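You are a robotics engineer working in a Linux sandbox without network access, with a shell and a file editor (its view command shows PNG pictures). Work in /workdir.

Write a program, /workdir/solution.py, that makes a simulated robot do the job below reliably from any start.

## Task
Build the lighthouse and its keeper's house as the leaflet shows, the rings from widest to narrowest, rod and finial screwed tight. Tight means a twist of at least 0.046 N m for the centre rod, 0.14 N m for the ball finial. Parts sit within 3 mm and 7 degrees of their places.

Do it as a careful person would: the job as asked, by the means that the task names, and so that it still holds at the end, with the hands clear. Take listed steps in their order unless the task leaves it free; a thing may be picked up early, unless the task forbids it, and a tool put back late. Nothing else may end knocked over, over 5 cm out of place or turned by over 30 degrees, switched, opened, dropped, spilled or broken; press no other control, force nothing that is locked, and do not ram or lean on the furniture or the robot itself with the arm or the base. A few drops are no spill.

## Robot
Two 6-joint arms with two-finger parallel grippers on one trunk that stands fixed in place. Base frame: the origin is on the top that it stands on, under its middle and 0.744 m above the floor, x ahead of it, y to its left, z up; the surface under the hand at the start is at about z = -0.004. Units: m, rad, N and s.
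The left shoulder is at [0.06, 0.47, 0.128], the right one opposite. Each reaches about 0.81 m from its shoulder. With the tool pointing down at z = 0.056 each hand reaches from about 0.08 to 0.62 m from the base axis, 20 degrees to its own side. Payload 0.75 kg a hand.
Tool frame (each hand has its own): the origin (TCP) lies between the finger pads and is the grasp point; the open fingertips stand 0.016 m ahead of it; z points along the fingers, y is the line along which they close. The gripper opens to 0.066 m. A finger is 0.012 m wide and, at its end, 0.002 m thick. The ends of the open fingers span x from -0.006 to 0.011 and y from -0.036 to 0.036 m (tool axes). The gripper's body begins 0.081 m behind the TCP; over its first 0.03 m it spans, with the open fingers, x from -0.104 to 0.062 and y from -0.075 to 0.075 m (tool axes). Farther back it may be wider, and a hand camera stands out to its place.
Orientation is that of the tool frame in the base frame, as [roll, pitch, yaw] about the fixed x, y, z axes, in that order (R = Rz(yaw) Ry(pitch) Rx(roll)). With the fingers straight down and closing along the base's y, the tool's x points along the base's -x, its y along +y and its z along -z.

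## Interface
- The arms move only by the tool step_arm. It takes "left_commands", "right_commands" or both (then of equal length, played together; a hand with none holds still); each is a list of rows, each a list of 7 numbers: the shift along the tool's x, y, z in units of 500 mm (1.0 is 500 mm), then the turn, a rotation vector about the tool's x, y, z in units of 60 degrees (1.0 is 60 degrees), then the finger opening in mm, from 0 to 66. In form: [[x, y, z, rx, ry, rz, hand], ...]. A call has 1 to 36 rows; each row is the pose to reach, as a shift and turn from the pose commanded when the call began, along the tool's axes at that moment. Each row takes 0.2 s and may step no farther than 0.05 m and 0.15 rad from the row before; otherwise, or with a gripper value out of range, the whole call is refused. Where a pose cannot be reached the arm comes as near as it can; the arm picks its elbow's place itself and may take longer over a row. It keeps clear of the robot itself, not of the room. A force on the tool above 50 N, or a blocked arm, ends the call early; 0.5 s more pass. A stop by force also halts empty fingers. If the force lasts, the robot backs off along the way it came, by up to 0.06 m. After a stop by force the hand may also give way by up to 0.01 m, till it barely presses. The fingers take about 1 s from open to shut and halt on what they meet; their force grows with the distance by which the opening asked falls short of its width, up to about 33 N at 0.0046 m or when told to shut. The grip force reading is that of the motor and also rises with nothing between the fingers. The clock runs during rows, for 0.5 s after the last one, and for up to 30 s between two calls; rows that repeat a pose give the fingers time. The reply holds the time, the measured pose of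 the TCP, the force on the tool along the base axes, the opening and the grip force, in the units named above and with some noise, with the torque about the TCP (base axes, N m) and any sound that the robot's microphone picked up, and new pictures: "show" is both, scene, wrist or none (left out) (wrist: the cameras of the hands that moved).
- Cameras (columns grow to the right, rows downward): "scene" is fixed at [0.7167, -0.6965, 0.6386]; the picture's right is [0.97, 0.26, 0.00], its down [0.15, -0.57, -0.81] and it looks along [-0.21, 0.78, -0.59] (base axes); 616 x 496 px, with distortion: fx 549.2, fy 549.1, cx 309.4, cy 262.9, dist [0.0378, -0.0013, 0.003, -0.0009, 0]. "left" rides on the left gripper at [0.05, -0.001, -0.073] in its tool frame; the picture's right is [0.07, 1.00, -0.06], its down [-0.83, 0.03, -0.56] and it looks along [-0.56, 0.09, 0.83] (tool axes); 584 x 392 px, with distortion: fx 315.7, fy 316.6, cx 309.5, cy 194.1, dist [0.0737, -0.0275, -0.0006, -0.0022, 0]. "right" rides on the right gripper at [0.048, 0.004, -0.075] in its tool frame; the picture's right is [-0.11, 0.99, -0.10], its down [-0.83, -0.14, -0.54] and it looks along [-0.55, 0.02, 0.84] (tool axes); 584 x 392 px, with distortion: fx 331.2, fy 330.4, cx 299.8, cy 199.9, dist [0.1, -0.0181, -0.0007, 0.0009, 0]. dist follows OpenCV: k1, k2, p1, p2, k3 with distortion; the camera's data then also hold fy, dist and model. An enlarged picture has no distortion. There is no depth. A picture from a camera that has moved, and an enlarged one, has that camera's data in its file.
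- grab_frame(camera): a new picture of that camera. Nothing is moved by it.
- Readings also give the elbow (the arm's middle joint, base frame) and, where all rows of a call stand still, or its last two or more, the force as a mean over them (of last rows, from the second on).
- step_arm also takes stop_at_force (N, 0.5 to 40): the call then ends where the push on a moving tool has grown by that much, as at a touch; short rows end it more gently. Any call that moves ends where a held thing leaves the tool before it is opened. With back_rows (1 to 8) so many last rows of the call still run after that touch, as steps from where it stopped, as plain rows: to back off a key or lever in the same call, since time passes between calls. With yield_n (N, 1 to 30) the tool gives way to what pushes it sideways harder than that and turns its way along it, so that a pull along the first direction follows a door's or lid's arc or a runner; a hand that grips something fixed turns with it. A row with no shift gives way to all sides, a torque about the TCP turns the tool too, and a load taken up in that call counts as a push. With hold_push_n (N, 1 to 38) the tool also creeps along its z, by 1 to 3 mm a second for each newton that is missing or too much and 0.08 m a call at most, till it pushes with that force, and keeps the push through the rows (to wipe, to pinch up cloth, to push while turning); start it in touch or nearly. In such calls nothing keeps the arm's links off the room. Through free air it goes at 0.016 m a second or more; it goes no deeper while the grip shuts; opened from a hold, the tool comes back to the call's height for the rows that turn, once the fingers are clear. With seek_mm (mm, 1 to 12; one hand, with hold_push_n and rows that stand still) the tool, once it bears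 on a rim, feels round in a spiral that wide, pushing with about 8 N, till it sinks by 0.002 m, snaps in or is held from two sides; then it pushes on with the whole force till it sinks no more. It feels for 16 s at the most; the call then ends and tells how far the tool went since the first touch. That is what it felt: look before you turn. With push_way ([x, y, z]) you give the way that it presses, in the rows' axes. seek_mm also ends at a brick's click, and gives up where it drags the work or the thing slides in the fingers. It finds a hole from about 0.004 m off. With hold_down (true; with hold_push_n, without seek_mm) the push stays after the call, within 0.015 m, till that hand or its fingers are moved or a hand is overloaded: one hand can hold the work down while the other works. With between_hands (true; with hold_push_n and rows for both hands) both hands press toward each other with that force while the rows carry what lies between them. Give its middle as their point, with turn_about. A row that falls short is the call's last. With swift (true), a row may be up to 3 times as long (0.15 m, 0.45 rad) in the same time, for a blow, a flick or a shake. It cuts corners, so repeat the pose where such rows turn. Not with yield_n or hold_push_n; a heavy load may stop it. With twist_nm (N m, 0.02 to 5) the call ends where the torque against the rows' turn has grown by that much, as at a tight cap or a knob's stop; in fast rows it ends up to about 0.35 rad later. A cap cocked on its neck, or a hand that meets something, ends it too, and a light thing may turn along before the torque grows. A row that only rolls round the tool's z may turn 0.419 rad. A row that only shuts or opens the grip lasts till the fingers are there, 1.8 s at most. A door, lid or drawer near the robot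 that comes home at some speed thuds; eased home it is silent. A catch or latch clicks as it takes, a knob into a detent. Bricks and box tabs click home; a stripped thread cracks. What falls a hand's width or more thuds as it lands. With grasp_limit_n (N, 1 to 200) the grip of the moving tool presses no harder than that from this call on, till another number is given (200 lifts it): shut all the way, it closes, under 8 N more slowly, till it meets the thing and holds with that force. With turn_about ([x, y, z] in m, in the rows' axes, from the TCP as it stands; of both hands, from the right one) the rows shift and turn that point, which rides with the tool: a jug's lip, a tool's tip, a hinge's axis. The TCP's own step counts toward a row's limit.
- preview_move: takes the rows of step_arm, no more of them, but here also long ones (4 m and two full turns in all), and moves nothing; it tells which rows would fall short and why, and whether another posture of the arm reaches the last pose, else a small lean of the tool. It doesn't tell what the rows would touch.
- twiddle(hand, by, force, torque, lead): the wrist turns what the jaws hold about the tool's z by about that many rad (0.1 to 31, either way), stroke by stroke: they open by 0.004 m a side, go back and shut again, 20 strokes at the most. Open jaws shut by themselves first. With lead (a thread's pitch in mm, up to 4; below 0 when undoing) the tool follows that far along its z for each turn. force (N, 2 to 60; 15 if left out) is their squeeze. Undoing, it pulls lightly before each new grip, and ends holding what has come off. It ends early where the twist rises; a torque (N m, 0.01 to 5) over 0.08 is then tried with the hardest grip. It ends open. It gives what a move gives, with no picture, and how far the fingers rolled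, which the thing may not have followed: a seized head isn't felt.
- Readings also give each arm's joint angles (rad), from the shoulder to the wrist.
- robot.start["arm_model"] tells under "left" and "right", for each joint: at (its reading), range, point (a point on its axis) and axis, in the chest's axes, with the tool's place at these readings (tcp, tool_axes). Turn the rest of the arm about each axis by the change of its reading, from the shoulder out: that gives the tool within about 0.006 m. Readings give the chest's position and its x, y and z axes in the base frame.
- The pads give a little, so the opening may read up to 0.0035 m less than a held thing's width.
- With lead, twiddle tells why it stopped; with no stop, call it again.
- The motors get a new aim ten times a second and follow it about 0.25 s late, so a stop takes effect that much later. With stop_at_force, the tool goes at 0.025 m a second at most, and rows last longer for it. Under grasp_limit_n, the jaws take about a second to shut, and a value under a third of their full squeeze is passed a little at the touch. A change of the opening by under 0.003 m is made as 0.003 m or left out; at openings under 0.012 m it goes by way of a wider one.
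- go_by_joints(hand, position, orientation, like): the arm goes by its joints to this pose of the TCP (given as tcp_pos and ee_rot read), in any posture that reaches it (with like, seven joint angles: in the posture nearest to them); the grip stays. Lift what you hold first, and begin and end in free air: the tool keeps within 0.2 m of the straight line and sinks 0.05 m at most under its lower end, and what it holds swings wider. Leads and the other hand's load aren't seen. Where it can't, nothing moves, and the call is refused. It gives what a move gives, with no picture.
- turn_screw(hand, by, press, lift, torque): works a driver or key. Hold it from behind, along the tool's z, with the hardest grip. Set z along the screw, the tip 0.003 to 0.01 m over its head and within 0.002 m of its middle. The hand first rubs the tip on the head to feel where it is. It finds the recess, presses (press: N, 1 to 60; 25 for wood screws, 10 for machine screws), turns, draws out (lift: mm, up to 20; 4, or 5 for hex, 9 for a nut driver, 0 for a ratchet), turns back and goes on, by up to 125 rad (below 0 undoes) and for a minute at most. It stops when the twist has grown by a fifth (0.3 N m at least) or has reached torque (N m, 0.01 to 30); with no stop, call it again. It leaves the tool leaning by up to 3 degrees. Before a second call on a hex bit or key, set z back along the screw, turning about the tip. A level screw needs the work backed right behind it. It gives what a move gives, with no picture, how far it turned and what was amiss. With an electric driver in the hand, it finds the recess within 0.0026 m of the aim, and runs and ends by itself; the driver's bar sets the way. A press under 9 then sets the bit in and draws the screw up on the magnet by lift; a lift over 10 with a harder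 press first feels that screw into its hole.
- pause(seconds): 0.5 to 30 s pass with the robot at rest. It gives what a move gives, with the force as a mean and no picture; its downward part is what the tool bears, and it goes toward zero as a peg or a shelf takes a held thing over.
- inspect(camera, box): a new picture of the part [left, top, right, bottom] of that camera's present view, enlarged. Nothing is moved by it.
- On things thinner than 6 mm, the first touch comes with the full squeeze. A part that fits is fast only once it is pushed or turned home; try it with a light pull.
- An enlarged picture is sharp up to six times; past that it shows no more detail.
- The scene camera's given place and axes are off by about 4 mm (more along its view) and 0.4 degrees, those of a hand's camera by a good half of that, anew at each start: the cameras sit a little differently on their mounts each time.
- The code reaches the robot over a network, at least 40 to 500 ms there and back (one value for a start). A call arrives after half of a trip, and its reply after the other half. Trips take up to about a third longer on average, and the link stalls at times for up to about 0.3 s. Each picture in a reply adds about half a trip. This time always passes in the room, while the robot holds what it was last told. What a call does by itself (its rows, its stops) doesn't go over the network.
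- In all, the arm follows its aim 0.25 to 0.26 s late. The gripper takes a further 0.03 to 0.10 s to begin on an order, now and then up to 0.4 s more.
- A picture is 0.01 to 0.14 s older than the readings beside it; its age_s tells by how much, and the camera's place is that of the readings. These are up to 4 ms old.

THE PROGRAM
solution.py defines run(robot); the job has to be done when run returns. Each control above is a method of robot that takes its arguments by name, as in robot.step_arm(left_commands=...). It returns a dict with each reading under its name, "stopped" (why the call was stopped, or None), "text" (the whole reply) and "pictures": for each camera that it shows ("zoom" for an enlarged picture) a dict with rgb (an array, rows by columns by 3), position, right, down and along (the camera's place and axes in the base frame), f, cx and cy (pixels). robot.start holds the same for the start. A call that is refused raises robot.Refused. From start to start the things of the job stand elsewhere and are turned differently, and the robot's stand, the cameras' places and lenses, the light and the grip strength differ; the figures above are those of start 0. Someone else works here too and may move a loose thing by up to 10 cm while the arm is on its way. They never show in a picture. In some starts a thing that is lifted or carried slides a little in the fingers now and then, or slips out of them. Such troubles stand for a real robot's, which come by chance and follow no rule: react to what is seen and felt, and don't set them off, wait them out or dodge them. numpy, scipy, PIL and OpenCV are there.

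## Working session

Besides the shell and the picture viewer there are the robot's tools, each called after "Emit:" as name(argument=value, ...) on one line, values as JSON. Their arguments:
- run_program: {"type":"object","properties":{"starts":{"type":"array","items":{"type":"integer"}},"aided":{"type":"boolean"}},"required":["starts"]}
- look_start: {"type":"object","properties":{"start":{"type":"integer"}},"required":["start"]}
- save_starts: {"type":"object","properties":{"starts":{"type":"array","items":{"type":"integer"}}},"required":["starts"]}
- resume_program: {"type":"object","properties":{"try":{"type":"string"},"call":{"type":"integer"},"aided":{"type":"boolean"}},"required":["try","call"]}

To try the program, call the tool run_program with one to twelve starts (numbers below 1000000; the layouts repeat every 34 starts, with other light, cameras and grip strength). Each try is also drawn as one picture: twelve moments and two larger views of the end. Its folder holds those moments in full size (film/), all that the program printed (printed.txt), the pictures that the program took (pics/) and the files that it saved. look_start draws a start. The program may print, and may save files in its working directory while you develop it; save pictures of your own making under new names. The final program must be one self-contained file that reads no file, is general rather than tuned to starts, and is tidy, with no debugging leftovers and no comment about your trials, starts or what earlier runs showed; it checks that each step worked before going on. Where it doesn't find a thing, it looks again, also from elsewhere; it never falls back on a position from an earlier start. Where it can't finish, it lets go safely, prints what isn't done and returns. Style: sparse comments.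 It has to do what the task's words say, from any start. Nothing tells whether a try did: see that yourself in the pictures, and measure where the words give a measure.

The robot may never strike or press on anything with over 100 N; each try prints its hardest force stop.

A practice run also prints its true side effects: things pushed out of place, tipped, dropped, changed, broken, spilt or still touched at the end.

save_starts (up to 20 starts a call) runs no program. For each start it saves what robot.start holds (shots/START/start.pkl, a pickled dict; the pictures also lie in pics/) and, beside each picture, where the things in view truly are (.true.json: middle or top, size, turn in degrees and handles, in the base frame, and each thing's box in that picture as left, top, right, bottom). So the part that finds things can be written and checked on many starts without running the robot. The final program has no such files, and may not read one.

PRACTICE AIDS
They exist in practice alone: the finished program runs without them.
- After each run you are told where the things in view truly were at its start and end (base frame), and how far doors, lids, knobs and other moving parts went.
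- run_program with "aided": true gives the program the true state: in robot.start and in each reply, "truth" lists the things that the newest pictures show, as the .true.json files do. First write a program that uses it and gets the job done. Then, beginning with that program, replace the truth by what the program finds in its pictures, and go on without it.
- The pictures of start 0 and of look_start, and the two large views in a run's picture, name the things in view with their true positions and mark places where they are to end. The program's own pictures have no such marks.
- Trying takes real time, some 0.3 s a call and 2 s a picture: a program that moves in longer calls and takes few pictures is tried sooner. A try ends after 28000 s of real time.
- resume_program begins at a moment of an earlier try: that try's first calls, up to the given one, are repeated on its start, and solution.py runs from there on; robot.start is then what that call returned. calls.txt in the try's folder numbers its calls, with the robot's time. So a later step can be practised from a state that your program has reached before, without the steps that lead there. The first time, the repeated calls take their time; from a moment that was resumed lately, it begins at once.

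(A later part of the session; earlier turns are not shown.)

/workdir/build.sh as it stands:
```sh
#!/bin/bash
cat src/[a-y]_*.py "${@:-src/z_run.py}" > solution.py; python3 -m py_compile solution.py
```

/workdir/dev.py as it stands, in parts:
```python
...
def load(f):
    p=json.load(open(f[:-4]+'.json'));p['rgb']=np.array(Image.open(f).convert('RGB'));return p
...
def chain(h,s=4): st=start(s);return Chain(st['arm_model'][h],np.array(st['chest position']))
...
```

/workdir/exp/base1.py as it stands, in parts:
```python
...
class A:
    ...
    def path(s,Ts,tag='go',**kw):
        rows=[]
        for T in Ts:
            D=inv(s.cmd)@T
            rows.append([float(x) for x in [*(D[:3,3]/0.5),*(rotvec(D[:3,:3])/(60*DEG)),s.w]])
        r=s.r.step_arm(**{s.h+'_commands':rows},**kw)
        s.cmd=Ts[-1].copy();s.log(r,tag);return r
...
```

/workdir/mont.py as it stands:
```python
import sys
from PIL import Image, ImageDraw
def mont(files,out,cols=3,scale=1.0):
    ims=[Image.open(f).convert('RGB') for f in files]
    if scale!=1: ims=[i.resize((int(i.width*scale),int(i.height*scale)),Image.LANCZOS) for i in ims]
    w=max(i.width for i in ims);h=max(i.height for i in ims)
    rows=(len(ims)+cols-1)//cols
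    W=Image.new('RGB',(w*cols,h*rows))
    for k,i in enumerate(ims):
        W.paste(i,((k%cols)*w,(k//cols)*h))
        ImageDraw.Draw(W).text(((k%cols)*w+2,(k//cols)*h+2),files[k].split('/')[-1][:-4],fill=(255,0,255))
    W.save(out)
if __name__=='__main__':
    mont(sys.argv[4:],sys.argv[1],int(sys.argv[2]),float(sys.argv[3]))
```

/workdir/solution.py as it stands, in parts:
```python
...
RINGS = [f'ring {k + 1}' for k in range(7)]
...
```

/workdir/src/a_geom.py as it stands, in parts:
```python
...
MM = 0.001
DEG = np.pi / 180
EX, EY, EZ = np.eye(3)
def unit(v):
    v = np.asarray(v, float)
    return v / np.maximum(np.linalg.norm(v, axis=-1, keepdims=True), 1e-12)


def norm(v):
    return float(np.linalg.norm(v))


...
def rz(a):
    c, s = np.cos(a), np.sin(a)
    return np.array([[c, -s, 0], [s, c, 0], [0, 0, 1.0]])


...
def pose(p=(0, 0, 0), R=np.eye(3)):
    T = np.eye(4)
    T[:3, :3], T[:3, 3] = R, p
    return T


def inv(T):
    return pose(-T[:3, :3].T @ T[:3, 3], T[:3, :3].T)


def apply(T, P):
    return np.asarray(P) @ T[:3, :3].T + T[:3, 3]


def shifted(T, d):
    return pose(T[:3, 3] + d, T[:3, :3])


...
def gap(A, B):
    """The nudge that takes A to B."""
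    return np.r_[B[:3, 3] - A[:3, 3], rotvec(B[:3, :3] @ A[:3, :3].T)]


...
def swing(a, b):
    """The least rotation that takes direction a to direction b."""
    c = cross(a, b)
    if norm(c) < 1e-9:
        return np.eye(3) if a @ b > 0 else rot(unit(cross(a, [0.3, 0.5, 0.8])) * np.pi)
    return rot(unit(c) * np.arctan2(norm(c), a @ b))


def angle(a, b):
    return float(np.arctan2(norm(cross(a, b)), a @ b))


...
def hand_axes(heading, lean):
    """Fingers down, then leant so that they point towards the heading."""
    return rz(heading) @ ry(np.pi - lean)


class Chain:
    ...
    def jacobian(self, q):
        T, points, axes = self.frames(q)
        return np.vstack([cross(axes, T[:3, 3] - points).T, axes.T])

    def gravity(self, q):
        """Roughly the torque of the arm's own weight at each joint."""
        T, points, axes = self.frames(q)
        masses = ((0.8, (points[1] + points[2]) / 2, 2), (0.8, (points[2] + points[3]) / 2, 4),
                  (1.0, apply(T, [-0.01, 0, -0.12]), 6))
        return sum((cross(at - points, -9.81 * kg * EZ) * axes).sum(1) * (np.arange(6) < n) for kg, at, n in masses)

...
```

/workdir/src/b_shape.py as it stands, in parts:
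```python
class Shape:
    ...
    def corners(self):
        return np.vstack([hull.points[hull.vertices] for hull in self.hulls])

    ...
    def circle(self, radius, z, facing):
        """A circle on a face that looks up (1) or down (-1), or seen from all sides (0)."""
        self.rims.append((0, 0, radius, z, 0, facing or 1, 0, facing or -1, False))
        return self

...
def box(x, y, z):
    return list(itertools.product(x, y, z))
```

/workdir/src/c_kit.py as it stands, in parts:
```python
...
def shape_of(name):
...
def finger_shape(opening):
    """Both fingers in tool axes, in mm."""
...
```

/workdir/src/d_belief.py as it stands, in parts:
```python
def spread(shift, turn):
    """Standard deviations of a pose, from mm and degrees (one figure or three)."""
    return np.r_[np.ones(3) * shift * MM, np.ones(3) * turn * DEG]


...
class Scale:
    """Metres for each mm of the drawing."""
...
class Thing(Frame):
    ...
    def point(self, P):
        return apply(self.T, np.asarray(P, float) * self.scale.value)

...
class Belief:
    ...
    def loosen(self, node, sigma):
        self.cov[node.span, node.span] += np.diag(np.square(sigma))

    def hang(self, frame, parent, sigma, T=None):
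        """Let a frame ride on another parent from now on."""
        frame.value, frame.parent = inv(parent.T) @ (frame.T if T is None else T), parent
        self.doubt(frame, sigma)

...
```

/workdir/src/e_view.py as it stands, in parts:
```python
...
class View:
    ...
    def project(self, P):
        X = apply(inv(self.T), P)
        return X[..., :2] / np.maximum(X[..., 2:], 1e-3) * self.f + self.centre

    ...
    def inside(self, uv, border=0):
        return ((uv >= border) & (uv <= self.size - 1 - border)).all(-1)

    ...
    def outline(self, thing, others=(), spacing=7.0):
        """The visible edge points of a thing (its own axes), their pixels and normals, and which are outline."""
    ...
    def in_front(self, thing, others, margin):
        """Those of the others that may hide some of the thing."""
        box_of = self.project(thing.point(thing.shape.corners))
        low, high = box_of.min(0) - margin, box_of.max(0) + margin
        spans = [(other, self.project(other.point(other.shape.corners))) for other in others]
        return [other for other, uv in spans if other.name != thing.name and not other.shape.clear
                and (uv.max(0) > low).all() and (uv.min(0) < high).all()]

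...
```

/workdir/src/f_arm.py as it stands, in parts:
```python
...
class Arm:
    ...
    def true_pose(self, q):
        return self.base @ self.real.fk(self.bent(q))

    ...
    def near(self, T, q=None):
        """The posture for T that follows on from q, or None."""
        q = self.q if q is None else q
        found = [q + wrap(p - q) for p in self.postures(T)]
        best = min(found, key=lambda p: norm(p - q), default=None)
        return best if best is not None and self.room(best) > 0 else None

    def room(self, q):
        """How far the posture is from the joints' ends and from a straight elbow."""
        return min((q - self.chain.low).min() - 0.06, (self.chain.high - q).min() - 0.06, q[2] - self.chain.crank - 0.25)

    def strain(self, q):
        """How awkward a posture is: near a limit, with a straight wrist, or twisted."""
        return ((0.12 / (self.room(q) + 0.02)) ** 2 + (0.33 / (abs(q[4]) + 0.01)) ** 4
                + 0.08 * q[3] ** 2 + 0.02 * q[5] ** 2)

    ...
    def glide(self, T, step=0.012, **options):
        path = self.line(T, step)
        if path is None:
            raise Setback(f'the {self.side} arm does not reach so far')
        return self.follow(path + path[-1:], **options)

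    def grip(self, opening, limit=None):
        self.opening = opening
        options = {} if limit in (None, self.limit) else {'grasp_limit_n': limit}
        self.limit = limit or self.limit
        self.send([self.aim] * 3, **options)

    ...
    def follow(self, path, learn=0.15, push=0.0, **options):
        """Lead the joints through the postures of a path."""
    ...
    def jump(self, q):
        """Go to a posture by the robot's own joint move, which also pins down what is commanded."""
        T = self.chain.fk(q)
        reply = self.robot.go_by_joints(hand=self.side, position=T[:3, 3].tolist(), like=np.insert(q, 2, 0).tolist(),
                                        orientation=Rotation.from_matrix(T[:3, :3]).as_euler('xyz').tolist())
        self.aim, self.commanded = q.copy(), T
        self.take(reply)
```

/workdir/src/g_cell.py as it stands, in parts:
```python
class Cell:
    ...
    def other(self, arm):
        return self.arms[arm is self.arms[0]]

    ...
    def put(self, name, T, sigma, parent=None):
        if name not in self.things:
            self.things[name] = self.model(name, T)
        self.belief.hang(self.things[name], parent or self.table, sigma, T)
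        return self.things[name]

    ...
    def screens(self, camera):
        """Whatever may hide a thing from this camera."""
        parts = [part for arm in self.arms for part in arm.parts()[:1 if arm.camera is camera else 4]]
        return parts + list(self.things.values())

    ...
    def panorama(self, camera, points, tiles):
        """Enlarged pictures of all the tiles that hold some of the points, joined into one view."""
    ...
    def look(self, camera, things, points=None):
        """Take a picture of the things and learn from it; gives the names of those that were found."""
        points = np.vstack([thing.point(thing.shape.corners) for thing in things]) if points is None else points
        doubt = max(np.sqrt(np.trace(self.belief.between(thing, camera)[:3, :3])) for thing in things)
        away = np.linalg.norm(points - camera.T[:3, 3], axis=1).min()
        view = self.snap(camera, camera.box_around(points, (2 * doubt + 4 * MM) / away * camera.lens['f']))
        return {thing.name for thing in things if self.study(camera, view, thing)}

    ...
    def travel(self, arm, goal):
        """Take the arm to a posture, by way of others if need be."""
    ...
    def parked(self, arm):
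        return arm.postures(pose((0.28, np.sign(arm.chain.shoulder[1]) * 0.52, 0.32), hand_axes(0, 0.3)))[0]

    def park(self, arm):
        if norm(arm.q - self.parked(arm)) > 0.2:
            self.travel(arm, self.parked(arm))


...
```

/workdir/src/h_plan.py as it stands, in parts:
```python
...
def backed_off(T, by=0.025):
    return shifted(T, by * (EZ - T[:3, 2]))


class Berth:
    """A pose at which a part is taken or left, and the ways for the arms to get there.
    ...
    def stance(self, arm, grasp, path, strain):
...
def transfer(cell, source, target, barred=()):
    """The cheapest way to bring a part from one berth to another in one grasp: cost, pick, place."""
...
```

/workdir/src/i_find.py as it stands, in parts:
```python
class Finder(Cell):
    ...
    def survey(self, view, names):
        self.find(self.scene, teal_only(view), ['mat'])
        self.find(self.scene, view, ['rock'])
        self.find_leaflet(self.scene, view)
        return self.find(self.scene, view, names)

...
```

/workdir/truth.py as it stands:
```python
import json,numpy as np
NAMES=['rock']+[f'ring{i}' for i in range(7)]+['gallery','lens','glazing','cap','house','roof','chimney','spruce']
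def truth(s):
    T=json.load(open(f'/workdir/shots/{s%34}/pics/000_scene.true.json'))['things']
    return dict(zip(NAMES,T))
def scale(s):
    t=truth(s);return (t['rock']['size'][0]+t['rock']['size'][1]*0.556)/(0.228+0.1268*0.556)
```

```bash
cd /workdir
cat > src/j_hand.py <<'E'


class Lost(Setback):
    """A part is not where it was thought to be."""


class Handler(Finder):
    """Picks parts up and puts them down by sight."""

    def wake(self):
        for arm in self.arms:
            arm.jump(arm.q - [0, 0.35, 0, 0, 0, 0])
        for arm in self.arms:
            arm.jump(self.parked(arm))
        table = np.array(list(itertools.product(np.arange(0.1, 0.8, 0.03), np.arange(-0.63, 0.64, 0.03), (0, 0.1))))
        missing = self.survey(self.panorama(self.scene, table, 3), SEATS)
        rod = self.things['rod']
        self.put('rests', pose(rod.point((0, 0, 0)) - 0.0155 * EZ, rz(np.arctan2(*rod.T[1::-1, 2]))), spread(1, 1))
        for arm in self.arms:
            self.calibrate(arm)
        return missing

    def vantage(self, arm, point, distance, heading, lean, margin=0.03):
        """A clear posture from which the hand's camera sees a point past the fingertips, or None."""
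        R = hand_axes(heading + np.arctan2(*(point - arm.chain.shoulder)[1::-1]), lean)
        T = pose(point - R @ apply(arm.camera.value, distance * unit([0, -0.15, 1])), R)
        obstacles = self.obstacles(arm)
        postures = [q for q in arm.postures(T) if arm.room(q) > 0.05 and arm.strain(q) < 3
                    and obstacles.room(arm, q, 66) >= margin]
        return min(postures, key=arm.strain, default=None)

    def calibrate(self, arm):
        """Learn the arm's faults by looking at its own fingers and, from several sides, at the rock."""
        rock, seen = self.things['rock'], 0
        for distance, heading, lean in ((0.3, 0, 5), (0.26, 45, 10), (0.22, -45, 10), (0.2, 20, 35), (0.17, -15, 20)):
            q = self.vantage(arm, rock.T[:3, 3], distance, heading * DEG, lean * DEG)
            if q is not None:
                arm.opening = 66.0 if seen % 2 == 0 else 40.0
                self.travel(arm, q)
                view = self.snap(arm.camera, [0, 0, *arm.camera.size.tolist()])
                seen += bool(self.study(arm.camera, view, rock))
                self.study(arm.camera, view, self.fingers(arm))
                self.study_rest(arm.camera, view, [rock])
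        self.look(self.scene, [self.fingers(arm)], apply(arm.T, np.array(box((-15, 15), (-45, 45), (-25, 16))) * MM))
        self.park(arm)

    def fingers(self, arm):
        return Thing(f'{arm.side} fingers', finger_shape(round(arm.width, 1)), pose(), Scale(MM), arm)

    def study_rest(self, camera, view, done):
        """Learn from whatever else is wholly in a picture."""
        for thing in list(self.things.values()):
            if thing not in done and thing.name in TINTS and thing.name != 'mat':
                if view.inside(view.project(thing.point(thing.shape.corners))).mean() > 0.9:
                    self.study(camera, view, thing)

    def pick(self, thing, stance, force):
        arm, grasp = stance.arm, stance.grasp
        self.park(self.other(arm))
        arm.opening = stance.opening
        self.travel(arm, stance.path[-1])
        for by in (0.01, 0, 0, 0):
            self.belief.loosen(thing, spread((2, 2, 0), (0, 0, 2)) if by else spread((0.3, 0.3, 0), 0))
            if not self.look(arm.camera, [thing]):
                arm.glide(arm.true_pose(stance.path[-1]))
                raise Lost(f'the {thing.name} is not where it was')
            goal = backed_off(thing.T @ grasp.T, by)
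            if norm(gap(arm.T, goal)[:3]) < 1.3 * MM:
                break
            arm.glide(goal, 0.006)
        arm.grip(0.0, force)
        held = inv(arm.T) @ thing.T
        pinch = apply(held, apply(grasp.T, (1.4 * MM, 0, 6 * MM)) * EZ)
        self.belief.hang(thing, arm, spread((1, 0.5, 1), (2, 3, 2)), arm.T @ shifted(held, -pinch[1] * EY))
        arm.held = thing
        arm.glide(shifted(arm.T, 0.03 * EZ), 0.008)
        self.belief.loosen(thing, spread((1, 0, 1), (1, 3, 1)))
        if not self.look(arm.camera, [thing]):
            raise Lost(f'the {thing.name} is not in the hand')

    def tool_for(self, arm, target, tool):
        """The tool pose nearest to the given one at which the held part is at the target."""
        held = tool @ arm.held.value
        if arm.held.name in SQUARE:
            R = min((target[:3, :3] @ rz(a) for a in (0, np.pi)), key=lambda R: norm(R - held[:3, :3]))
        else:
            R = swing(held[:3, 2], target[:3, 2]) @ held[:3, :3]
        return pose(target[:3, 3], R) @ inv(arm.held.value)

    def line_up(self, arm, base, at, height, tool, within):
        """Bring the held part over a spot on the base by looking at both."""
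        for attempt in range(5):
            spot = base.place(*at) @ pose(height * EZ)
            points = np.vstack([arm.held.point(arm.held.shape.corners.clip(None, 40)),
                                apply(spot, np.array(box((-8, 8), (-8, 8), (-28, 0))) * MM)])
            self.belief.loosen(arm.held, spread((0.2, 0, 0.2), (0, 0.5, 0)))
            self.look(arm.camera, [arm.held, base], points)
            if attempt == 0:
                self.look(self.scene, [base, arm.held], points)
            spot = base.place(*at) @ pose(height * EZ)
            miss = arm.held.T[:3, 3] - spot[:3, 3]
            if norm(miss[:2]) < within and abs(miss[2]) < 3 * within:
                return
            arm.glide(self.tool_for(arm, spot, tool), 0.006)
E
cat > exp/hook.py <<'E'


import pickle, time, traceback
np.set_printoptions(precision=1,suppress=True,linewidth=200)
TRUE={'rock base':'rock','gallery':'gallery','beacon lens':'lens','lamp glazing':'glazing','tower roof':'cap','keeper house':'house','house roof':'roof','chimney':'chimney','toy spruce':'spruce'}
class Tap:
    def __init__(s,robot): s.r=robot;s.start=robot.start;s.Refused=robot.Refused;s.log=[];s.truth={};s.n=0;s.clock=0;s.cell=None;s.eat(robot.start)
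    def eat(s,r):
        for t in r.get('truth') or []:
            n=TRUE.get(t['name'])
            if t['name']=='tower ring' and s.cell: n=min(RINGS,key=lambda m:abs(2*shape_of(m).corners[:,0].max()*s.cell.scale.value-t['size'][0]))
            if n: s.truth[n]=t
    def __getattr__(s,k):
        def f(**a):
            r=getattr(s.r,k)(**a);s.n+=1;s.eat(r);s.clock=r.get('clock',s.clock);s.last=r
            if k not in('inspect','grab_frame'):
                s.log.append((s.n,k,{x:y for x,y in r.items() if x not in('pictures','truth','text')}))
                extra=[l for l in r['text'].split('\n') if l.strip() and not l.startswith(('left_','right_','chest','clock'))]
                extra=[l for l in extra if not l.startswith(('Done','done','Ran ','All '))]
                if r['stopped'] or extra: print(f'    [{s.n} {k}]',r['stopped'] or '',' / '.join(extra)[:300])
            return r
        return f
def hooked(Base):
    class Dev(Base):
        def __init__(s,robot):
            super().__init__(Tap(robot));s.robot.cell=s;s.view=None;s.sent=[];s.t0=time.time()
            for a in s.arms:
                def take(r,a=a,t=a.take):
                    t(r);s.sent.append((s.robot.n,a.side,a.aim.copy(),a.q.copy(),np.r_[r[a.side+'_contact_force'],r[a.side+'_ft_torque']]))
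                a.take=take
        def say(s,*a): print(f'#{s.robot.n} t{s.robot.clock:.0f} r{time.time()-s.t0:.0f}',*a,flush=True)
        def flush(s):
            if s.view is not None: cv2.imwrite(s.file,s.im[...,::-1],[1,88])
            s.view=None
        def snap(s,camera,box):
            s.flush();s.view=v=super().snap(camera,box);s.im=v.rgb.copy();s.file=f'L{s.robot.n:04d}{camera.name[0]}.jpg';return v
        def err(s,t):
            tr=s.robot.truth.get(t.name)
            if tr is None: return ''
            c=t.shape.corners;top=max([c[:,2].max()]+[z+h for _,z,h in t.shape.wires])
            return f"err{(t.point((c.min(0)+(*c.max(0)[:2],top))/2)-tr['centre'])/MM} tilt {angle(t.T[:3,2],EZ)/DEG:.1f}/{tr.get('tilt',0)}"
        def study(s,camera,view,thing):
            global track
            t0=track;got=[]
            def track(*a): got.append(t0(*a));return got[-1]
            view.T=camera.T;before=thing.at(thing.T)
            try: ok=super().study(camera,view,thing)
            finally: track=t0
            if not got: return ok
            f=got[-1]
            if view is s.view:
                oth=view.in_front(before,s.screens(camera),20)
                for t,col,sp in((before,(255,255,0),14),(f.thing,(0,255,0) if ok else (255,0,255),7)):
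                    for u in view.outline(t,oth,sp)[1]: cv2.circle(s.im,(int(u[0]),int(u[1])),0 if sp>9 else 1,col,-1)
            print(f'   {s.robot.n}{camera.name[0]} {thing.name:8s}{"" if ok else " NO"} sh{f.share:.2f} n{f.count} su{f.surprise:.0f} d{gap(before.T,f.thing.T)/spread(1,1)}',s.err(thing))
            return ok
        def finish(s):
            s.flush();pickle.dump(dict(log=s.robot.log,sent=s.sent),open('log.pkl','wb'))
    return Dev
E
cat > exp/e9.py <<'E'
KP=np.array([43,265,227,10,37,10.])
def run(robot):
    c=hooked(Handler)(robot)
    try:
        c.say('missing',c.wake())
        for n in ('spruce','house'):
            on,at,run=SEATS[n];t=c.things[n];base=c.things[on];run=run*c.scale.value
            cost,pick,place=transfer(c,Berth(c,t,t.T),Berth(c,t,base.place(*at),run+0.004,False,8))
            arm=pick.arm;c.say(n,arm.side,pick.grasp.lean/DEG,cost)
            c.pick(t,pick,25);c.say('picked width',arm.width,pick.grasp.width,arm.squeeze)
            tool=base.place(*at)@place.grasp.T
            c.travel(arm,arm.near(c.tool_for(arm,shifted(base.place(*at),(run+0.014)*EZ),tool),place.path[-2]))
            c.line_up(arm,base,at,run+0.014,tool,0.01)
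            arm.glide(c.tool_for(arm,shifted(base.place(*at),(run+0.003)*EZ),tool),0.005)
            c.line_up(arm,base,at,run+0.003,tool,0.0007)
            c.say('miss',(t.T-base.place(*at))[:3,3]/MM)
            goal=c.tool_for(arm,base.place(*at),tool)
            arm.glide(goal,0.003)
            for F in (0,5,10,20):
                q=arm.near(goal)
                if F: arm.follow([q]*3,learn=0,push=arm.chain.jacobian(q)[2]*-F/KP)
                c.say('F',F,'short',gap(arm.T,goal)/spread(1,1),arm.force)
                c.belief.loosen(t,spread(1,2));c.belief.loosen(base,spread((1,1,0),(0,0,0.5)))
                P=t.point(t.shape.corners)
                c.look(arm.camera,[t,base],P);c.look(c.scene,[base,t]);c.say('miss',(t.T-base.place(*at))[:3,3]/MM)
            arm.glide(arm.T);arm.grip(place.opening);arm.held=None;c.belief.hang(t,base,spread(1,2))
            arm.glide(backed_off(arm.T));c.look(arm.camera,[t,base],P);c.say('miss',(t.T-base.place(*at))[:3,3]/MM)
        for a in c.arms: c.park(a)
    except Exception: traceback.print_exc()
    c.finish()
E
./build.sh exp/hook.py exp/e9.py
```

```text
(no output)
```

Emit:
run_program(starts=[69], aided=true)

```text
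start 69: the program ran to its end; ended at 165 s after 94 calls; force stops 1, the hardest at 50 N; side effects: none; picture: runs/015_start69/film.png
truly, at the start (base frame, m): rock base middle [0.392, -0.062, 0.013], turned 84.0 degrees; tower ring middle [0.387, -0.499, 0.004], turned -67.0 degrees; tower ring middle [0.296, -0.327, 0.01], turned -112.0 degrees; tower ring middle [0.394, 0.121, 0.01], turned 143.0 degrees; tower ring middle [0.425, 0.323, 0.01], turned -139.0 degrees; tower ring middle [0.574, -0.151, 0.01], turned -69.0 degrees; tower ring middle [0.383, -0.238, 0.01], turned 0.0 degrees; tower ring middle [0.652, 0.103, 0.007], turned 95.0 degrees; gallery middle [0.308, -0.254, 0.007], turned -133.0 degrees; beacon lens middle [0.641, 0.23, 0.009], turned -62.0 degrees; lamp glazing middle [0.337, 0.252, 0.007], turned 69.0 degrees; tower roof middle [0.56, -0.364, 0.006], turned 74.0 degrees; keeper house middle [0.426, 0.227, 0.018], turned 16.0 degrees; house roof middle [0.225, -0.406, 0.01], turned 23.0 degrees; chimney middle [0.551, 0.298, 0.009], turned 55.0 degrees; toy spruce middle [0.475, -0.277, 0.027], turned -63.0 degrees
truly, at the end (base frame, m): rock base middle [0.388, -0.07, 0.013], turned 86.0 degrees; tower ring middle [0.387, -0.499, 0.004], turned -67.0 degrees; tower ring middle [0.296, -0.327, 0.01], turned -112.0 degrees; tower ring middle [0.394, 0.121, 0.01], turned 143.0 degrees; tower ring middle [0.425, 0.323, 0.01], turned -139.0 degrees; tower ring middle [0.574, -0.151, 0.01], turned -69.0 degrees; tower ring middle [0.383, -0.238, 0.01], turned 0.0 degrees; tower ring middle [0.652, 0.103, 0.007], turned 95.0 degrees; gallery middle [0.308, -0.254, 0.007], turned -133.0 degrees; beacon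 lens middle [0.641, 0.23, 0.009], turned -62.0 degrees; lamp glazing middle [0.337, 0.252, 0.007], turned 69.0 degrees; tower roof middle [0.56, -0.364, 0.006], turned 74.0 degrees; keeper house middle [0.408, -0.091, 0.04], turned -98.0 degrees; house roof middle [0.225, -0.406, 0.01], turned 23.0 degrees; chimney middle [0.551, 0.298, 0.009], turned 55.0 degrees; toy spruce middle [0.354, -0.154, 0.044], turned -35.0 degrees
1.1/0
   82l rock     sh0.91 n86 su0 d[-0.2 -0.   0.   0.1  0.   0.1] err[15.2 11.7  0.3] tilt 0.1/0
   83s rock     NO sh0.95 n210 su65 d[-1.9 -9.5  0.3  0.2 -0.1  0.9] err[15.2 11.7  0.3] tilt 0.1/0
   83s house    sh0.59 n54 su1 d[ 0.2  0.4 -0.  -0.1  0.   0.2] err[12.   5.4 -0.6] tilt 1.1/0
#83 t147 r156 miss [ 1.8 -0.8  6.3]
    [84 step_arm]  left joints allow a turn about the tool's z of: [1.92, -4.014]
#84 t149 r158 F 10 short [-1.  -1.1 -6.3 -1.3  2.4  0.7] [-12.5  10.2  14.3]
   85l house    sh0.98 n368 su1 d[-0.1 -0.4 -0.1 -1.5  0.4  0.1] err[12.9  5.2 -0.5] tilt 1.8/1
   85l rock     sh0.96 n76 su0 d[-0.1 -0.1  0.1  0.1  0.   0.1] err[15.1 11.9  0.1] tilt 0.1/0
   86s rock     NO sh0.96 n211 su47 d[-1.8 -9.6  0.2  0.1 -0.1  0.8] err[15.1 11.9  0.1] tilt 0.1/0
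   86s house    NO sh0.87 n68 su43 d[-0.2 -2.6  0.5  0.5 -0.   0.3] err[12.9  5.2 -0.6] tilt 1.8/1
#86 t149 r160 miss [2.  1.1 6.4]
    [87 step_arm]  left joints allow a turn about the tool's z of: [1.92, -4.014]
#87 t152 r163 F 20 short [-0.8 -5.7 -1.3 -3.4  5.2  2.3] [ 19.2 -30.6  32.6]
   88l house    sh0.97 n350 su26 d[-1.1 -1.7  4.4 -1.8  3.   0.5] err[12.   4.9 -1. ] tilt 1.8/1
   88l rock     sh0.96 n63 su4 d[-0.5 -3.4 -0.6  0.1 -0.1 -0.2] err[14.9  8.6  0.2] tilt 0.1/0
   89s rock     NO sh0.96 n208 su61 d[-1.4 -6.   0.4  0.2 -0.1  0.8] err[14.9  8.6  0.2] tilt 0.1/0
   89s house    NO sh0.88 n72 su36 d[-0.5 -2.9  0.4  0.4  0.   0.4] err[12.4  5.1 -0.4] tilt 1.7/1
#89 t152 r165 miss [2.6 8.2 6.6]
    [90 step_arm]  left joints allow a turn about the tool's z of: [1.92, -4.014]
    [91 step_arm] stopped in row 1 (left hand): the force on the tool passed its limit at 50 N (the readings are from after the stop); the commanded pose is now the measured one left joints allow a turn about the tool's z of: [1.92, -4.014] / stops so far: 1, the hardest at 50 N / stopped in row 1 (left hand): the force on the tool passed its limit at 50 N (the readings are from after the stop); the commanded pose is now the measured one
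    [92 step_arm]  left joints allow a turn about the tool's z of: [1.92, -4.014] / stops so far: 1, the hardest at 50 N
   93l house    NO sh0.48 n253 su24 d[ 6.2  0.5  3.8 -0.1  0.8 -1.8] err[ 7.9  9.3 -7.4] tilt 1.8/20
   93l rock     NO sh0.37 n182 su5 d[ 0.3  1.7  1.  -0.  -0.1  0.2] err[14.9  7.6  0.2] tilt 0.1/0
#93 t157 r172 miss [ 5.  13.9 -2.4]
    [94 step_arm]  left joints allow a turn about the tool's z of: [2.793, -3.316] / stops so far: 1, the hardest at 50 N
```

```bash
cd /workdir; sed -i "s/if not l.startswith(('Done','done','Ran ','All '))/if 'joints allow' not in l and not l.startswith(('stops so far','stopped in'))/" exp/hook.py; grep -v "joints allow" runs/015_start69/printed.txt | cut -c1-135 | head -120
```

```text
   15l rock     sh0.85 n125 su2 d[-5.7  9.6 -4.9  2.1 -0.4  1. ] err[13.5  2.2  0.2] tilt 0.0/0
   15l left fingers sh0.94 n249 su1 d[-1.   1.2 -0.5  0.2  0.1  0. ] 
   15l finial   sh0.60 n15 su4 d[-1.  -1.  -2.4  0.1  0.6  0.1] 
   15l ring 5   sh0.94 n34 su10 d[1.5 3.3 1.9 0.2 0.1 2.2] err[14.5  3.1  3. ] tilt 0.9/0
   15l rod      sh0.96 n46 su5 d[-0.1 -1.  -1.3  0.7 -0.  -0.6] 
   15l ring 1   NO sh0.98 n11 su2 d[-1.  -1.3 -3.9  0.2  0.   0.1] err[16.6  3.4  3.4] tilt 0.5/0
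   15l spruce   sh0.95 n35 su3 d[ 1.4  0.3 -0.6  0.3 -0.4  0.1] err[14.6  2.2  0.9] tilt 0.3/0
   15l ring 2   NO sh0.00 n0.0 su0 d[0. 0. 0. 0. 0. 0.] err[14.5  0.7  0.1] tilt 0.3/0
   15l ring 4   NO sh0.47 n39 su4 d[0.1 0.4 0.2 1.5 0.1 0.2] err[ -27.6 -559.3    0.3] tilt 1.0/0
   15l cap      sh0.73 n36 su2 d[ 2.   2.   3.2  0.2  0.  -0.6] err[15.   2.9  1.8] tilt 13.8/14
   15l gallery  NO sh0.00 n0.0 su0 d[0. 0. 0. 0. 0. 0.] err[15.2  2.2  1.4] tilt 1.1/0
   15l roof     NO sh0.00 n0.0 su0 d[0. 0. 0. 0. 0. 0.] err[18.7  4.4  3.4] tilt 5.3/5
   16s left fingers sh0.98 n101 su7 d[ 3.8  0.4  1.4 -0.3  0.8 -0.2] 
   19r rock     sh0.94 n146 su6 d[-13.7   3.3   2.5   2.7   0.7  -2.1] err[13.4  1.6 -2.2] tilt 0.1/0
   19r right fingers sh0.94 n238 su1 d[ 0.9 -2.1  0.1 -0.1  0.1 -0. ] 
   19r house    sh0.79 n56 su6 d[ 3.6 -0.  -3.1 -0.2 -0.1 -0.6] err[12.7  1.8 -1.7] tilt 0.3/0
   19r finial   NO sh1.00 n8 su4 d[-0.3 -0.2 -2.2 -0.1  0.3  0.2] 
   19r ring 3   sh0.99 n40 su1 d[ 0.2  0.1  0.5 -0.3  0.2 -1.5] err[13.   1.8 -1.3] tilt 0.6/0
   19r ring 5   NO sh0.99 n8 su0 d[-0.1 -0.2  0.4  0.  -0.1  0. ] err[13.5  2.3 -1.1] tilt 1.0/0
   19r ring 7   sh0.99 n29 su2 d[ 0.9 -0.6  1.9  0.  -0.1  0.1] err[12.6  1.9 -0.7] tilt 9.5/11
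   19r rod      sh0.94 n50 su5 d[-0.4 -0.6 -1.6 -0.2  0.4  0.2] 
   19r lens     sh0.84 n26 su2 d[ 0.7  0.3  1.8  0.  -0.1 -0. ] err[11.9  2.4 -1.4] tilt 0.3/0
   19r glazing  NO sh0.00 n0.0 su0 d[0. 0. 0. 0. 0. 0.] err[12.1  1.1 -1.5] tilt 0.7/0
   19r chimney  sh0.75 n29 su0 d[ 0.1 -0.  -0.3  0.2 -0.2 -0. ] err[11.7  2.3 -2.1] tilt 0.2/0
   21r rock     sh0.75 n157 su4 d[-2.5 -0.2 -2.6 -0.8  0.3 -0.3] err[13.2  2.  -1. ] tilt 0.0/0
   21r right fingers sh0.90 n238 su0 d[-0.  -0.   0.1  0.1 -0.  -0.1] 
   21r house    sh0.83 n68 su1 d[ 0.4 -0.2  1.4  0.2 -0.2  0.1] err[12.1  2.1 -1. ] tilt 0.5/0
   21r finial   sh0.89 n18 su17 d[-0.3 -2.  -1.   0.3  0.  -0.2] 
   21r ring 3   sh0.97 n36 su1 d[ 0.   0.  -0.3 -0.1 -0.1 -0. ] err[12.2  2.1 -2.1] tilt 0.6/0
   21r ring 7   NO sh0.00 n0.0 su0 d[0. 0. 0. 0. 0. 0.] err[13.   2.6 -0.1] tilt 9.4/11
   21r lens     NO sh0.00 n0.0 su0 d[0. 0. 0. 0. 0. 0.] err[11.9  2.8 -1.8] tilt 0.3/0
   21r glazing  sh0.90 n39 su1 d[-0.5 -0.2 -1.1 -0.1 -0.2 -0.1] err[11.3  1.3 -2.4] tilt 0.6/0
   21r chimney  NO sh0.00 n0.0 su0 d[0. 0. 0. 0. 0. 0.] err[11.5  2.7 -2.4] tilt 0.2/0
   23r rock     sh0.94 n175 su2 d[-1.4  0.4  0.9  0.3 -0.2 -0. ] err[13.1  2.1 -0.8] tilt 0.0/0
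   23r right fingers sh0.97 n238 su0 d[ 0.  -0.  -0.1 -0.   0.1  0.1] 
   23r finial   sh0.71 n17 su0 d[ 0.1  0.1 -0.2 -0.   0.1  0. ] 
   23r ring 5   sh0.96 n32 su0 d[ 0.1  0.2  0.4  0.  -0.2  0. ] err[13.5  2.2 -0.5] tilt 1.0/0
   23r ring 7   sh0.83 n30 su2 d[ 0.7 -0.7  0.2  0.1 -0.2 -0.3] err[12.6  2.4  1. ] tilt 9.3/11
   23r rod      sh0.94 n51 su1 d[ 0.  -0.   0.3  0.3 -0.  -0.1] 
   23r spruce   NO sh0.00 n0.0 su0 d[0. 0. 0. 0. 0. 0.] err[13.6  1.6 -1.2] tilt 0.4/0
   23r lens     NO sh0.00 n0.0 su0 d[0. 0. 0. 0. 0. 0.] err[11.3  2.4 -0.6] tilt 0.3/0
   23r ring 4   NO sh0.37 n40 su8 d[-0.6  0.1 -0.3  2.   0.4  0.2] err[ -28.2 -559.5   -1.4] tilt 1.1/0
   23r cap      NO sh0.00 n0.0 su0 d[0. 0. 0. 0. 0. 0.] err[13.9  1.9 -0.5] tilt 13.8/14
   24s right fingers sh0.98 n144 su4 d[-3.3 -2.  -2.   0.   0.2  0.2] 
#25 t64 r57 missing ['ring 6']
#25 t64 r58 spruce right 29.999999999999996 1.520280771948137
   27r spruce   sh0.94 n133 su8 d[-3.8 -5.  -1.7 -0.2 -1.2  1.3] err[10.6 -0.1 -1.7] tilt 0.6/0
   29r spruce   sh0.98 n164 su1 d[-0.4  0.   0.1 -0.1 -0.2 -0.4] err[10.5  0.  -1.2] tilt 0.6/0
   31r spruce   sh0.97 n164 su1 d[-0.1 -0.2  0.3  0.1 -0.1  2. ] err[10.5 -0.1 -1. ] tilt 0.6/0
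   34r spruce   sh0.98 n184 su0 d[ 0.2  0.1 -0.2 -0.2 -0.1 -0. ] err[10.   0.2 -0.9] tilt 0.7/0
#34 t80 r71 picked width 29.1 30.39799721725475 22.1
   36r spruce   sh0.99 n153 su0 d[ 0.  -0.1 -0.  -0.  -0.   0. ] err[ 9.4  4.  -0.1] tilt 0.3/1
   36r rock     sh0.88 n121 su8 d[-2.7  0.5  1.8  0.4 -0.4  0.1] err[12.2  2.6  0.8] tilt 0.0/0
   37s rock     sh0.99 n141 su5 d[-0.  -0.2 -0.1  0.   0.   0.2] err[12.2  2.5  0.8] tilt 0.0/0
   37s spruce   sh0.90 n60 su13 d[ 0.2 -2.2  1.   0.1  0.3  0.1] err[12.2  2.   0.6] tilt 0.4/1
   39r spruce   sh0.98 n170 su0 d[-0.   0.1 -0.1 -0.  -0.  -0. ] err[11.8  2.3  0.6] tilt 0.0/0
   39r rock     sh0.90 n119 su16 d[-0.4  0.8  0.1 -0.   0.8 -0. ] err[12.3  2.6  0.2] tilt 0.0/0
   40s rock     sh0.97 n147 su3 d[ 0.2  0.1  0.2  0.  -0.   0.2] err[12.3  2.6  0.3] tilt 0.0/0
   40s spruce   sh0.91 n66 su2 d[-0.2  0.1  0.1  0.1  0.2 -0. ] err[11.8  1.8 -0.2] tilt 0.2/0
#40 t87 r79 miss [ 0.1 -0.3 10.1]
#41 t89 r81 F 0 short [ 0.5 -0.  -5.  -0.4  0.1  0.2] [ 3.5 -1.  13.4]
   42r spruce   sh0.99 n179 su1 d[ 0.1 -0.1 -0.2 -1.3 -0.7 -0. ] err[12.   1.6 -0.5] tilt 1.1/1
   42r rock     sh1.00 n85 su4 d[-0.   0.6 -0.2 -0.   0.4 -0.1] err[12.4  3.1 -0.1] tilt 0.1/0
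   43s rock     sh0.91 n266 su4 d[ 0.  -0.5  0.1  0.  -0.1  0.3] err[12.4  2.6  0. ] tilt 0.0/0
   43s spruce   sh0.90 n59 su1 d[-0.1  0.   0.   0.2  0.2 -0. ] err[12.1  1.3 -0.7] tilt 1.0/1
#43 t89 r83 miss [-0.5 -0.1  4.8]
#44 t91 r85 F 5 short [-0.   1.5  1.3  1.1  1.  -1. ] [-7.8 -3.3  9.8]
   45r spruce   sh0.98 n189 su1 d[-0.2  0.3  0.2  1.6  1.1 -0. ] err[11.7  1.8 -0.6] tilt 0.7/0
   45r rock     sh1.00 n79 su1 d[ 0.3  0.4 -0.1  0.1  0.2 -0. ] err[12.7  3.  -0.2] tilt 0.1/0
   46s rock     sh0.92 n270 su2 d[-0.  -0.5  0.1  0.  -0.1  0.3] err[12.6  2.5 -0.2] tilt 0.1/0
   46s spruce   sh0.87 n59 su2 d[-0.3  0.3 -0.1  0.3  0.4  0.1] err[11.6  1.8 -0.8] tilt 0.4/0
#46 t91 r86 miss [-0.6 -1.2 -1.1]
#47 t93 r88 F 10 short [ 0.1  1.9  1.8  1.2  1.3 -1.5] [ 5.1 11.8 15. ]
   48r spruce   sh0.97 n178 su0 d[ 0.1  0.   0.1  0.1 -0.3 -0. ] err[11.4  1.5 -1. ] tilt 1.0/0
   48r rock     sh1.00 n81 su2 d[ 0.1 -0.  -0.2  0.1  0.1 -0.1] err[12.7  2.5 -0.3] tilt 0.1/0
   49s rock     sh0.91 n270 su2 d[-0.1 -0.3  0.1  0.  -0.1  0.3] err[12.5  2.2 -0.3] tilt 0.1/0
   49s spruce   sh0.89 n58 su2 d[-0.1  0.1  0.1  0.4  0.4  0.1] err[11.5  1.3 -1. ] tilt 0.7/0
#49 t93 r90 miss [-0.7 -1.1 -1.2]
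#50 t96 r92 F 20 short [ 0.7  7.3  3.7  3.2  2.4 -2.7] [13.2 22.7 30.3]
   51r spruce   sh0.96 n163 su3 d[-0.3  0.7  1.4  1.5  0.8  0.1] err[11.7  1.2 -1.5] tilt 1.1/0
   51r rock     sh0.77 n71 su4 d[-0.9  1.7  0.4 -0.   0.   0.1] err[13.7  7.6 -0.3] tilt 0.1/0
   52s rock     NO sh0.64 n266 su61 d[-0.5 -3.8  0.4  0.4  0.2  0.6] err[13.7  7.6 -0.3] tilt 0.1/0
   52s spruce   sh0.89 n44 su2 d[-0.3  0.2  0.1  0.5  0.3 -0. ] err[11.6  0.9 -1.7] tilt 0.8/0
#52 t96 r95 miss [-0.6 -8.  -1.9]
   56r spruce   sh0.94 n204 su7 d[-3.2 -1.4  0.4  0.3  0.5 -0. ] err[12.2  2.2 -1.5] tilt 0.9/0
   56r rock     NO sh0.46 n134 su10 d[-0.9  1.6  0.8  0.2  0.   0.7] err[15.4 12.5 -0.6] tilt 0.1/0
#56 t102 r110 miss [ -0.7 -11.6  -1.4]
#56 t102 r110 house left 42.0 2.146970434237434
   59l house    sh1.00 n177 su1 d[2.2 3.1 2.1 0.3 0.  0.6] err[12.2  3.6 -0.9] tilt 0.4/0
   61l house    sh0.98 n324 su0 d[-0.  -0.2  0.2 -0.1  0.  -0.1] err[12.2  3.6 -0.8] tilt 0.4/0
   63l house    sh0.96 n385 su0 d[-0.1 -0.   0.3 -0.  -0.  -0. ] err[12.2  3.6 -0.6] tilt 0.4/0
   66l house    sh0.97 n364 su0 d[-0.8 -0.1  0.4 -0.2  0.4 -0.2] err[11.8  2.9 -0.5] tilt 0.6/1
#66 t124 r128 picked width 38.9 40.18955100447828 22.2
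   69l house    sh0.88 n269 su0 d[ 0.  -0.  -0.1 -0.   0.   0.1] err[ 9.2 -0.3  2.7] tilt 0.4/0
   69l rock     sh0.86 n91 su10 d[-3.9 -8.6  3.7 -0.3  0.1  0.9] err[15.3 12.2  0.3] tilt 0.1/0
   70s rock     NO sh0.35 n117 su10 d[-0.4 -1.   0.   0.2 -0.   0.7] err[15.3 12.2  0.3] tilt 0.1/0
   70s house    sh0.56 n59 su5 d[-0.7 -2.   0.1  0.1 -0.2 -0.4] err[11.9  5.3 -0.7] tilt 0.8/0
   72l house    sh0.95 n361 su0 d[ 0.  -0.1 -0.1  0.  -0.1  0. ] err[12.3  5.3 -0.5] tilt 0.5/1
   72l rock     sh0.83 n101 su2 d[-0.  -0.   0.   0.4  0.  -0.2] err[15.2 11.8  0.3] tilt 0.1/0
   73s rock     NO sh0.42 n137 su22 d[-0.8 -1.2  0.   0.4  0.2  0.7] err[15.2 11.8  0.3] tilt 0.1/0
   73s house    NO sh0.46 n56 su5 d[ 0.2  0.4 -0.2 -0.3  0.  -0.5] err[12.4  5.3 -0.5] tilt 0.3/1
   75l house    sh0.93 n368 su0 d[ 0.  -0.1 -0.  -0.  -0.   0. ] err[12.7  4.7 -0.6] tilt 0.4/1
   75l rock     sh0.84 n103 su1 d[ 0.1  0.   0.1  0.2 -0.  -0. ] err[15.2 11.7  0.3] tilt 0.1/0
   77l house    sh0.94 n369 su0 d[ 0. -0. -0.  0. -0.  0.] err[12.6  4.2 -1. ] tilt 0.3/1
   77l rock     sh0.82 n102 su1 d[-0.1 -0.1 -0.   0.2  0.  -0. ] err[15.2 11.6  0.3] tilt 0.1/0
#77 t143 r148 miss [0.2 0.6 9.9]
#78 t145 r150 F 0 short [-1.5  0.3 -6.2  0.5  0.1 -0. ] [ 4.1 -4.2  8.3]
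   79l house    sh0.94 n368 su0 d[ 0.  0.  0.  0. -0.  0.] err[12.   4.4 -0.6] tilt 0.4/1
   79l rock     sh0.86 n92 su1 d[ 0.1  0.2 -0.1  0.2 -0.   0. ] err[15.3 11.7  0.3] tilt 0.1/0
   80s rock     NO sh0.37 n212 su17 d[ 0.2 -2.9 -0.1  0.  -0.1  0.5] err[15.3 11.7  0.3] tilt 0.1/0
   80s house    NO sh0.44 n49 su5 d[ 0.4  0.6 -0.2 -0.3  0.  -0.5] err[12.1  4.3 -0.5] tilt 0.5/1
#80 t145 r152 miss [ 1.5 -0.7  6.4]
#81 t147 r154 F 5 short [-1.1  0.7 -6.3  0.2  1.3  0.3] [ 12.6 -16.6  15.9]
   82l house    sh0.96 n366 su0 d[-0.  -0.1  0.1 -0.1  0.2  0. ] err[11.9  5.  -0.4] tilt 1.1/0
   82l rock     sh0.91 n86 su0 d[-0.2 -0.   0.   0.1  0.   0.1] err[15.2 11.7  0.3] tilt 0.1/0
   83s rock     NO sh0.95 n210 su65 d[-1.9 -9.5  0.3  0.2 -0.1  0.9] err[15.2 11.7  0.3] tilt 0.1/0
   83s house    sh0.59 n54 su1 d[ 0.2  0.4 -0.  -0.1  0.   0.2] err[12.   5.4 -0.6] tilt 1.1/0
#83 t147 r156 miss [ 1.8 -0.8  6.3]
#84 t149 r158 F 10 short [-1.  -1.1 -6.3 -1.3  2.4  0.7] [-12.5  10.2  14.3]
   85l house    sh0.98 n368 su1 d[-0.1 -0.4 -0.1 -1.5  0.4  0.1] err[12.9  5.2 -0.5] tilt 1.8/1
```

```bash
cd /workdir/runs/015_start69; python3 ../../mont.py ../../v/a.png 3 1 L0015l.jpg L0027r.jpg L0039r.jpg L0040s.jpg L0045r.jpg L0046s.jpg L0077l.jpg L0079l.jpg L0080s.jpg; cd /workdir; cat > t8.py <<'E'
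from dev import *
D=pickle.load(open(sys.argv[1]+'/log.pkl','rb'))['sent']
for h in('left','right'):
    ch=chain(h);R=[(a-q,ch.jacobian(q).T@w,ch.gravity(q)) for n,s,a,q,w in D if s==h and norm(a-q)>0]
    e,t,g=map(np.array,zip(*R));print(h,len(e))
    for j in range(6):
        A=np.c_[t[:,j],g[:,j],np.ones(len(e))];x=np.linalg.lstsq(A,e[:,j],rcond=None)[0]
        print(' j',j,'kp %.1f'%(-1/x[0]),'grav coef %.4f'%x[1],'const %.4f'%x[2],'res %.1f mrad of %.1f'%((A@x-e[:,j]).std()*1e3,e[:,j].std()*1e3),'tau sd %.2f'%t[:,j].std(),'med|tau| %.2f'%np.median(abs(t[:,j])))
E
python3 t8.py runs/015_start69
```

```text
left 22
 j 0 kp 7683.3 grav coef 0.0000 const -0.0005 res 14.2 mrad of 14.2 tau sd 1.58 med|tau| 0.66
 j 1 kp 362.3 grav coef 0.0021 const -0.0229 res 14.9 mrad of 28.0 tau sd 7.57 med|tau| 2.36
 j 2 kp 626.0 grav coef -0.0005 const -0.0029 res 6.5 mrad of 13.2 tau sd 7.25 med|tau| 3.97
 j 3 kp 76.1 grav coef -0.0010 const -0.0038 res 14.5 mrad of 22.6 tau sd 1.33 med|tau| 0.39
 j 4 kp 689.1 grav coef 0.0110 const 0.0014 res 7.9 mrad of 10.2 tau sd 3.79 med|tau| 2.32
 j 5 kp 38.2 grav coef -0.2020 const 0.0036 res 12.3 mrad of 12.6 tau sd 0.11 med|tau| 0.03
right 21
 j 0 kp 187.8 grav coef 0.0000 const -0.0008 res 4.4 mrad of 6.8 tau sd 0.98 med|tau| 0.60
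 j 1 kp 278.8 grav coef 0.0013 const -0.0226 res 9.1 mrad of 22.5 tau sd 5.57 med|tau| 2.53
 j 2 kp 423.2 grav coef -0.0021 const 0.0037 res 3.0 mrad of 15.3 tau sd 6.22 med|tau| 3.37
 j 3 kp 72.7 grav coef -0.0061 const 0.0016 res 6.7 mrad of 26.4 tau sd 1.87 med|tau| 0.55
 j 4 kp 1454.5 grav coef 0.0062 const -0.0031 res 4.0 mrad of 4.3 tau sd 1.99 med|tau| 1.99
 j 5 kp 46.8 grav coef 0.0812 const -0.0006 res 4.9 mrad of 6.1 tau sd 0.16 med|tau| 0.04
```

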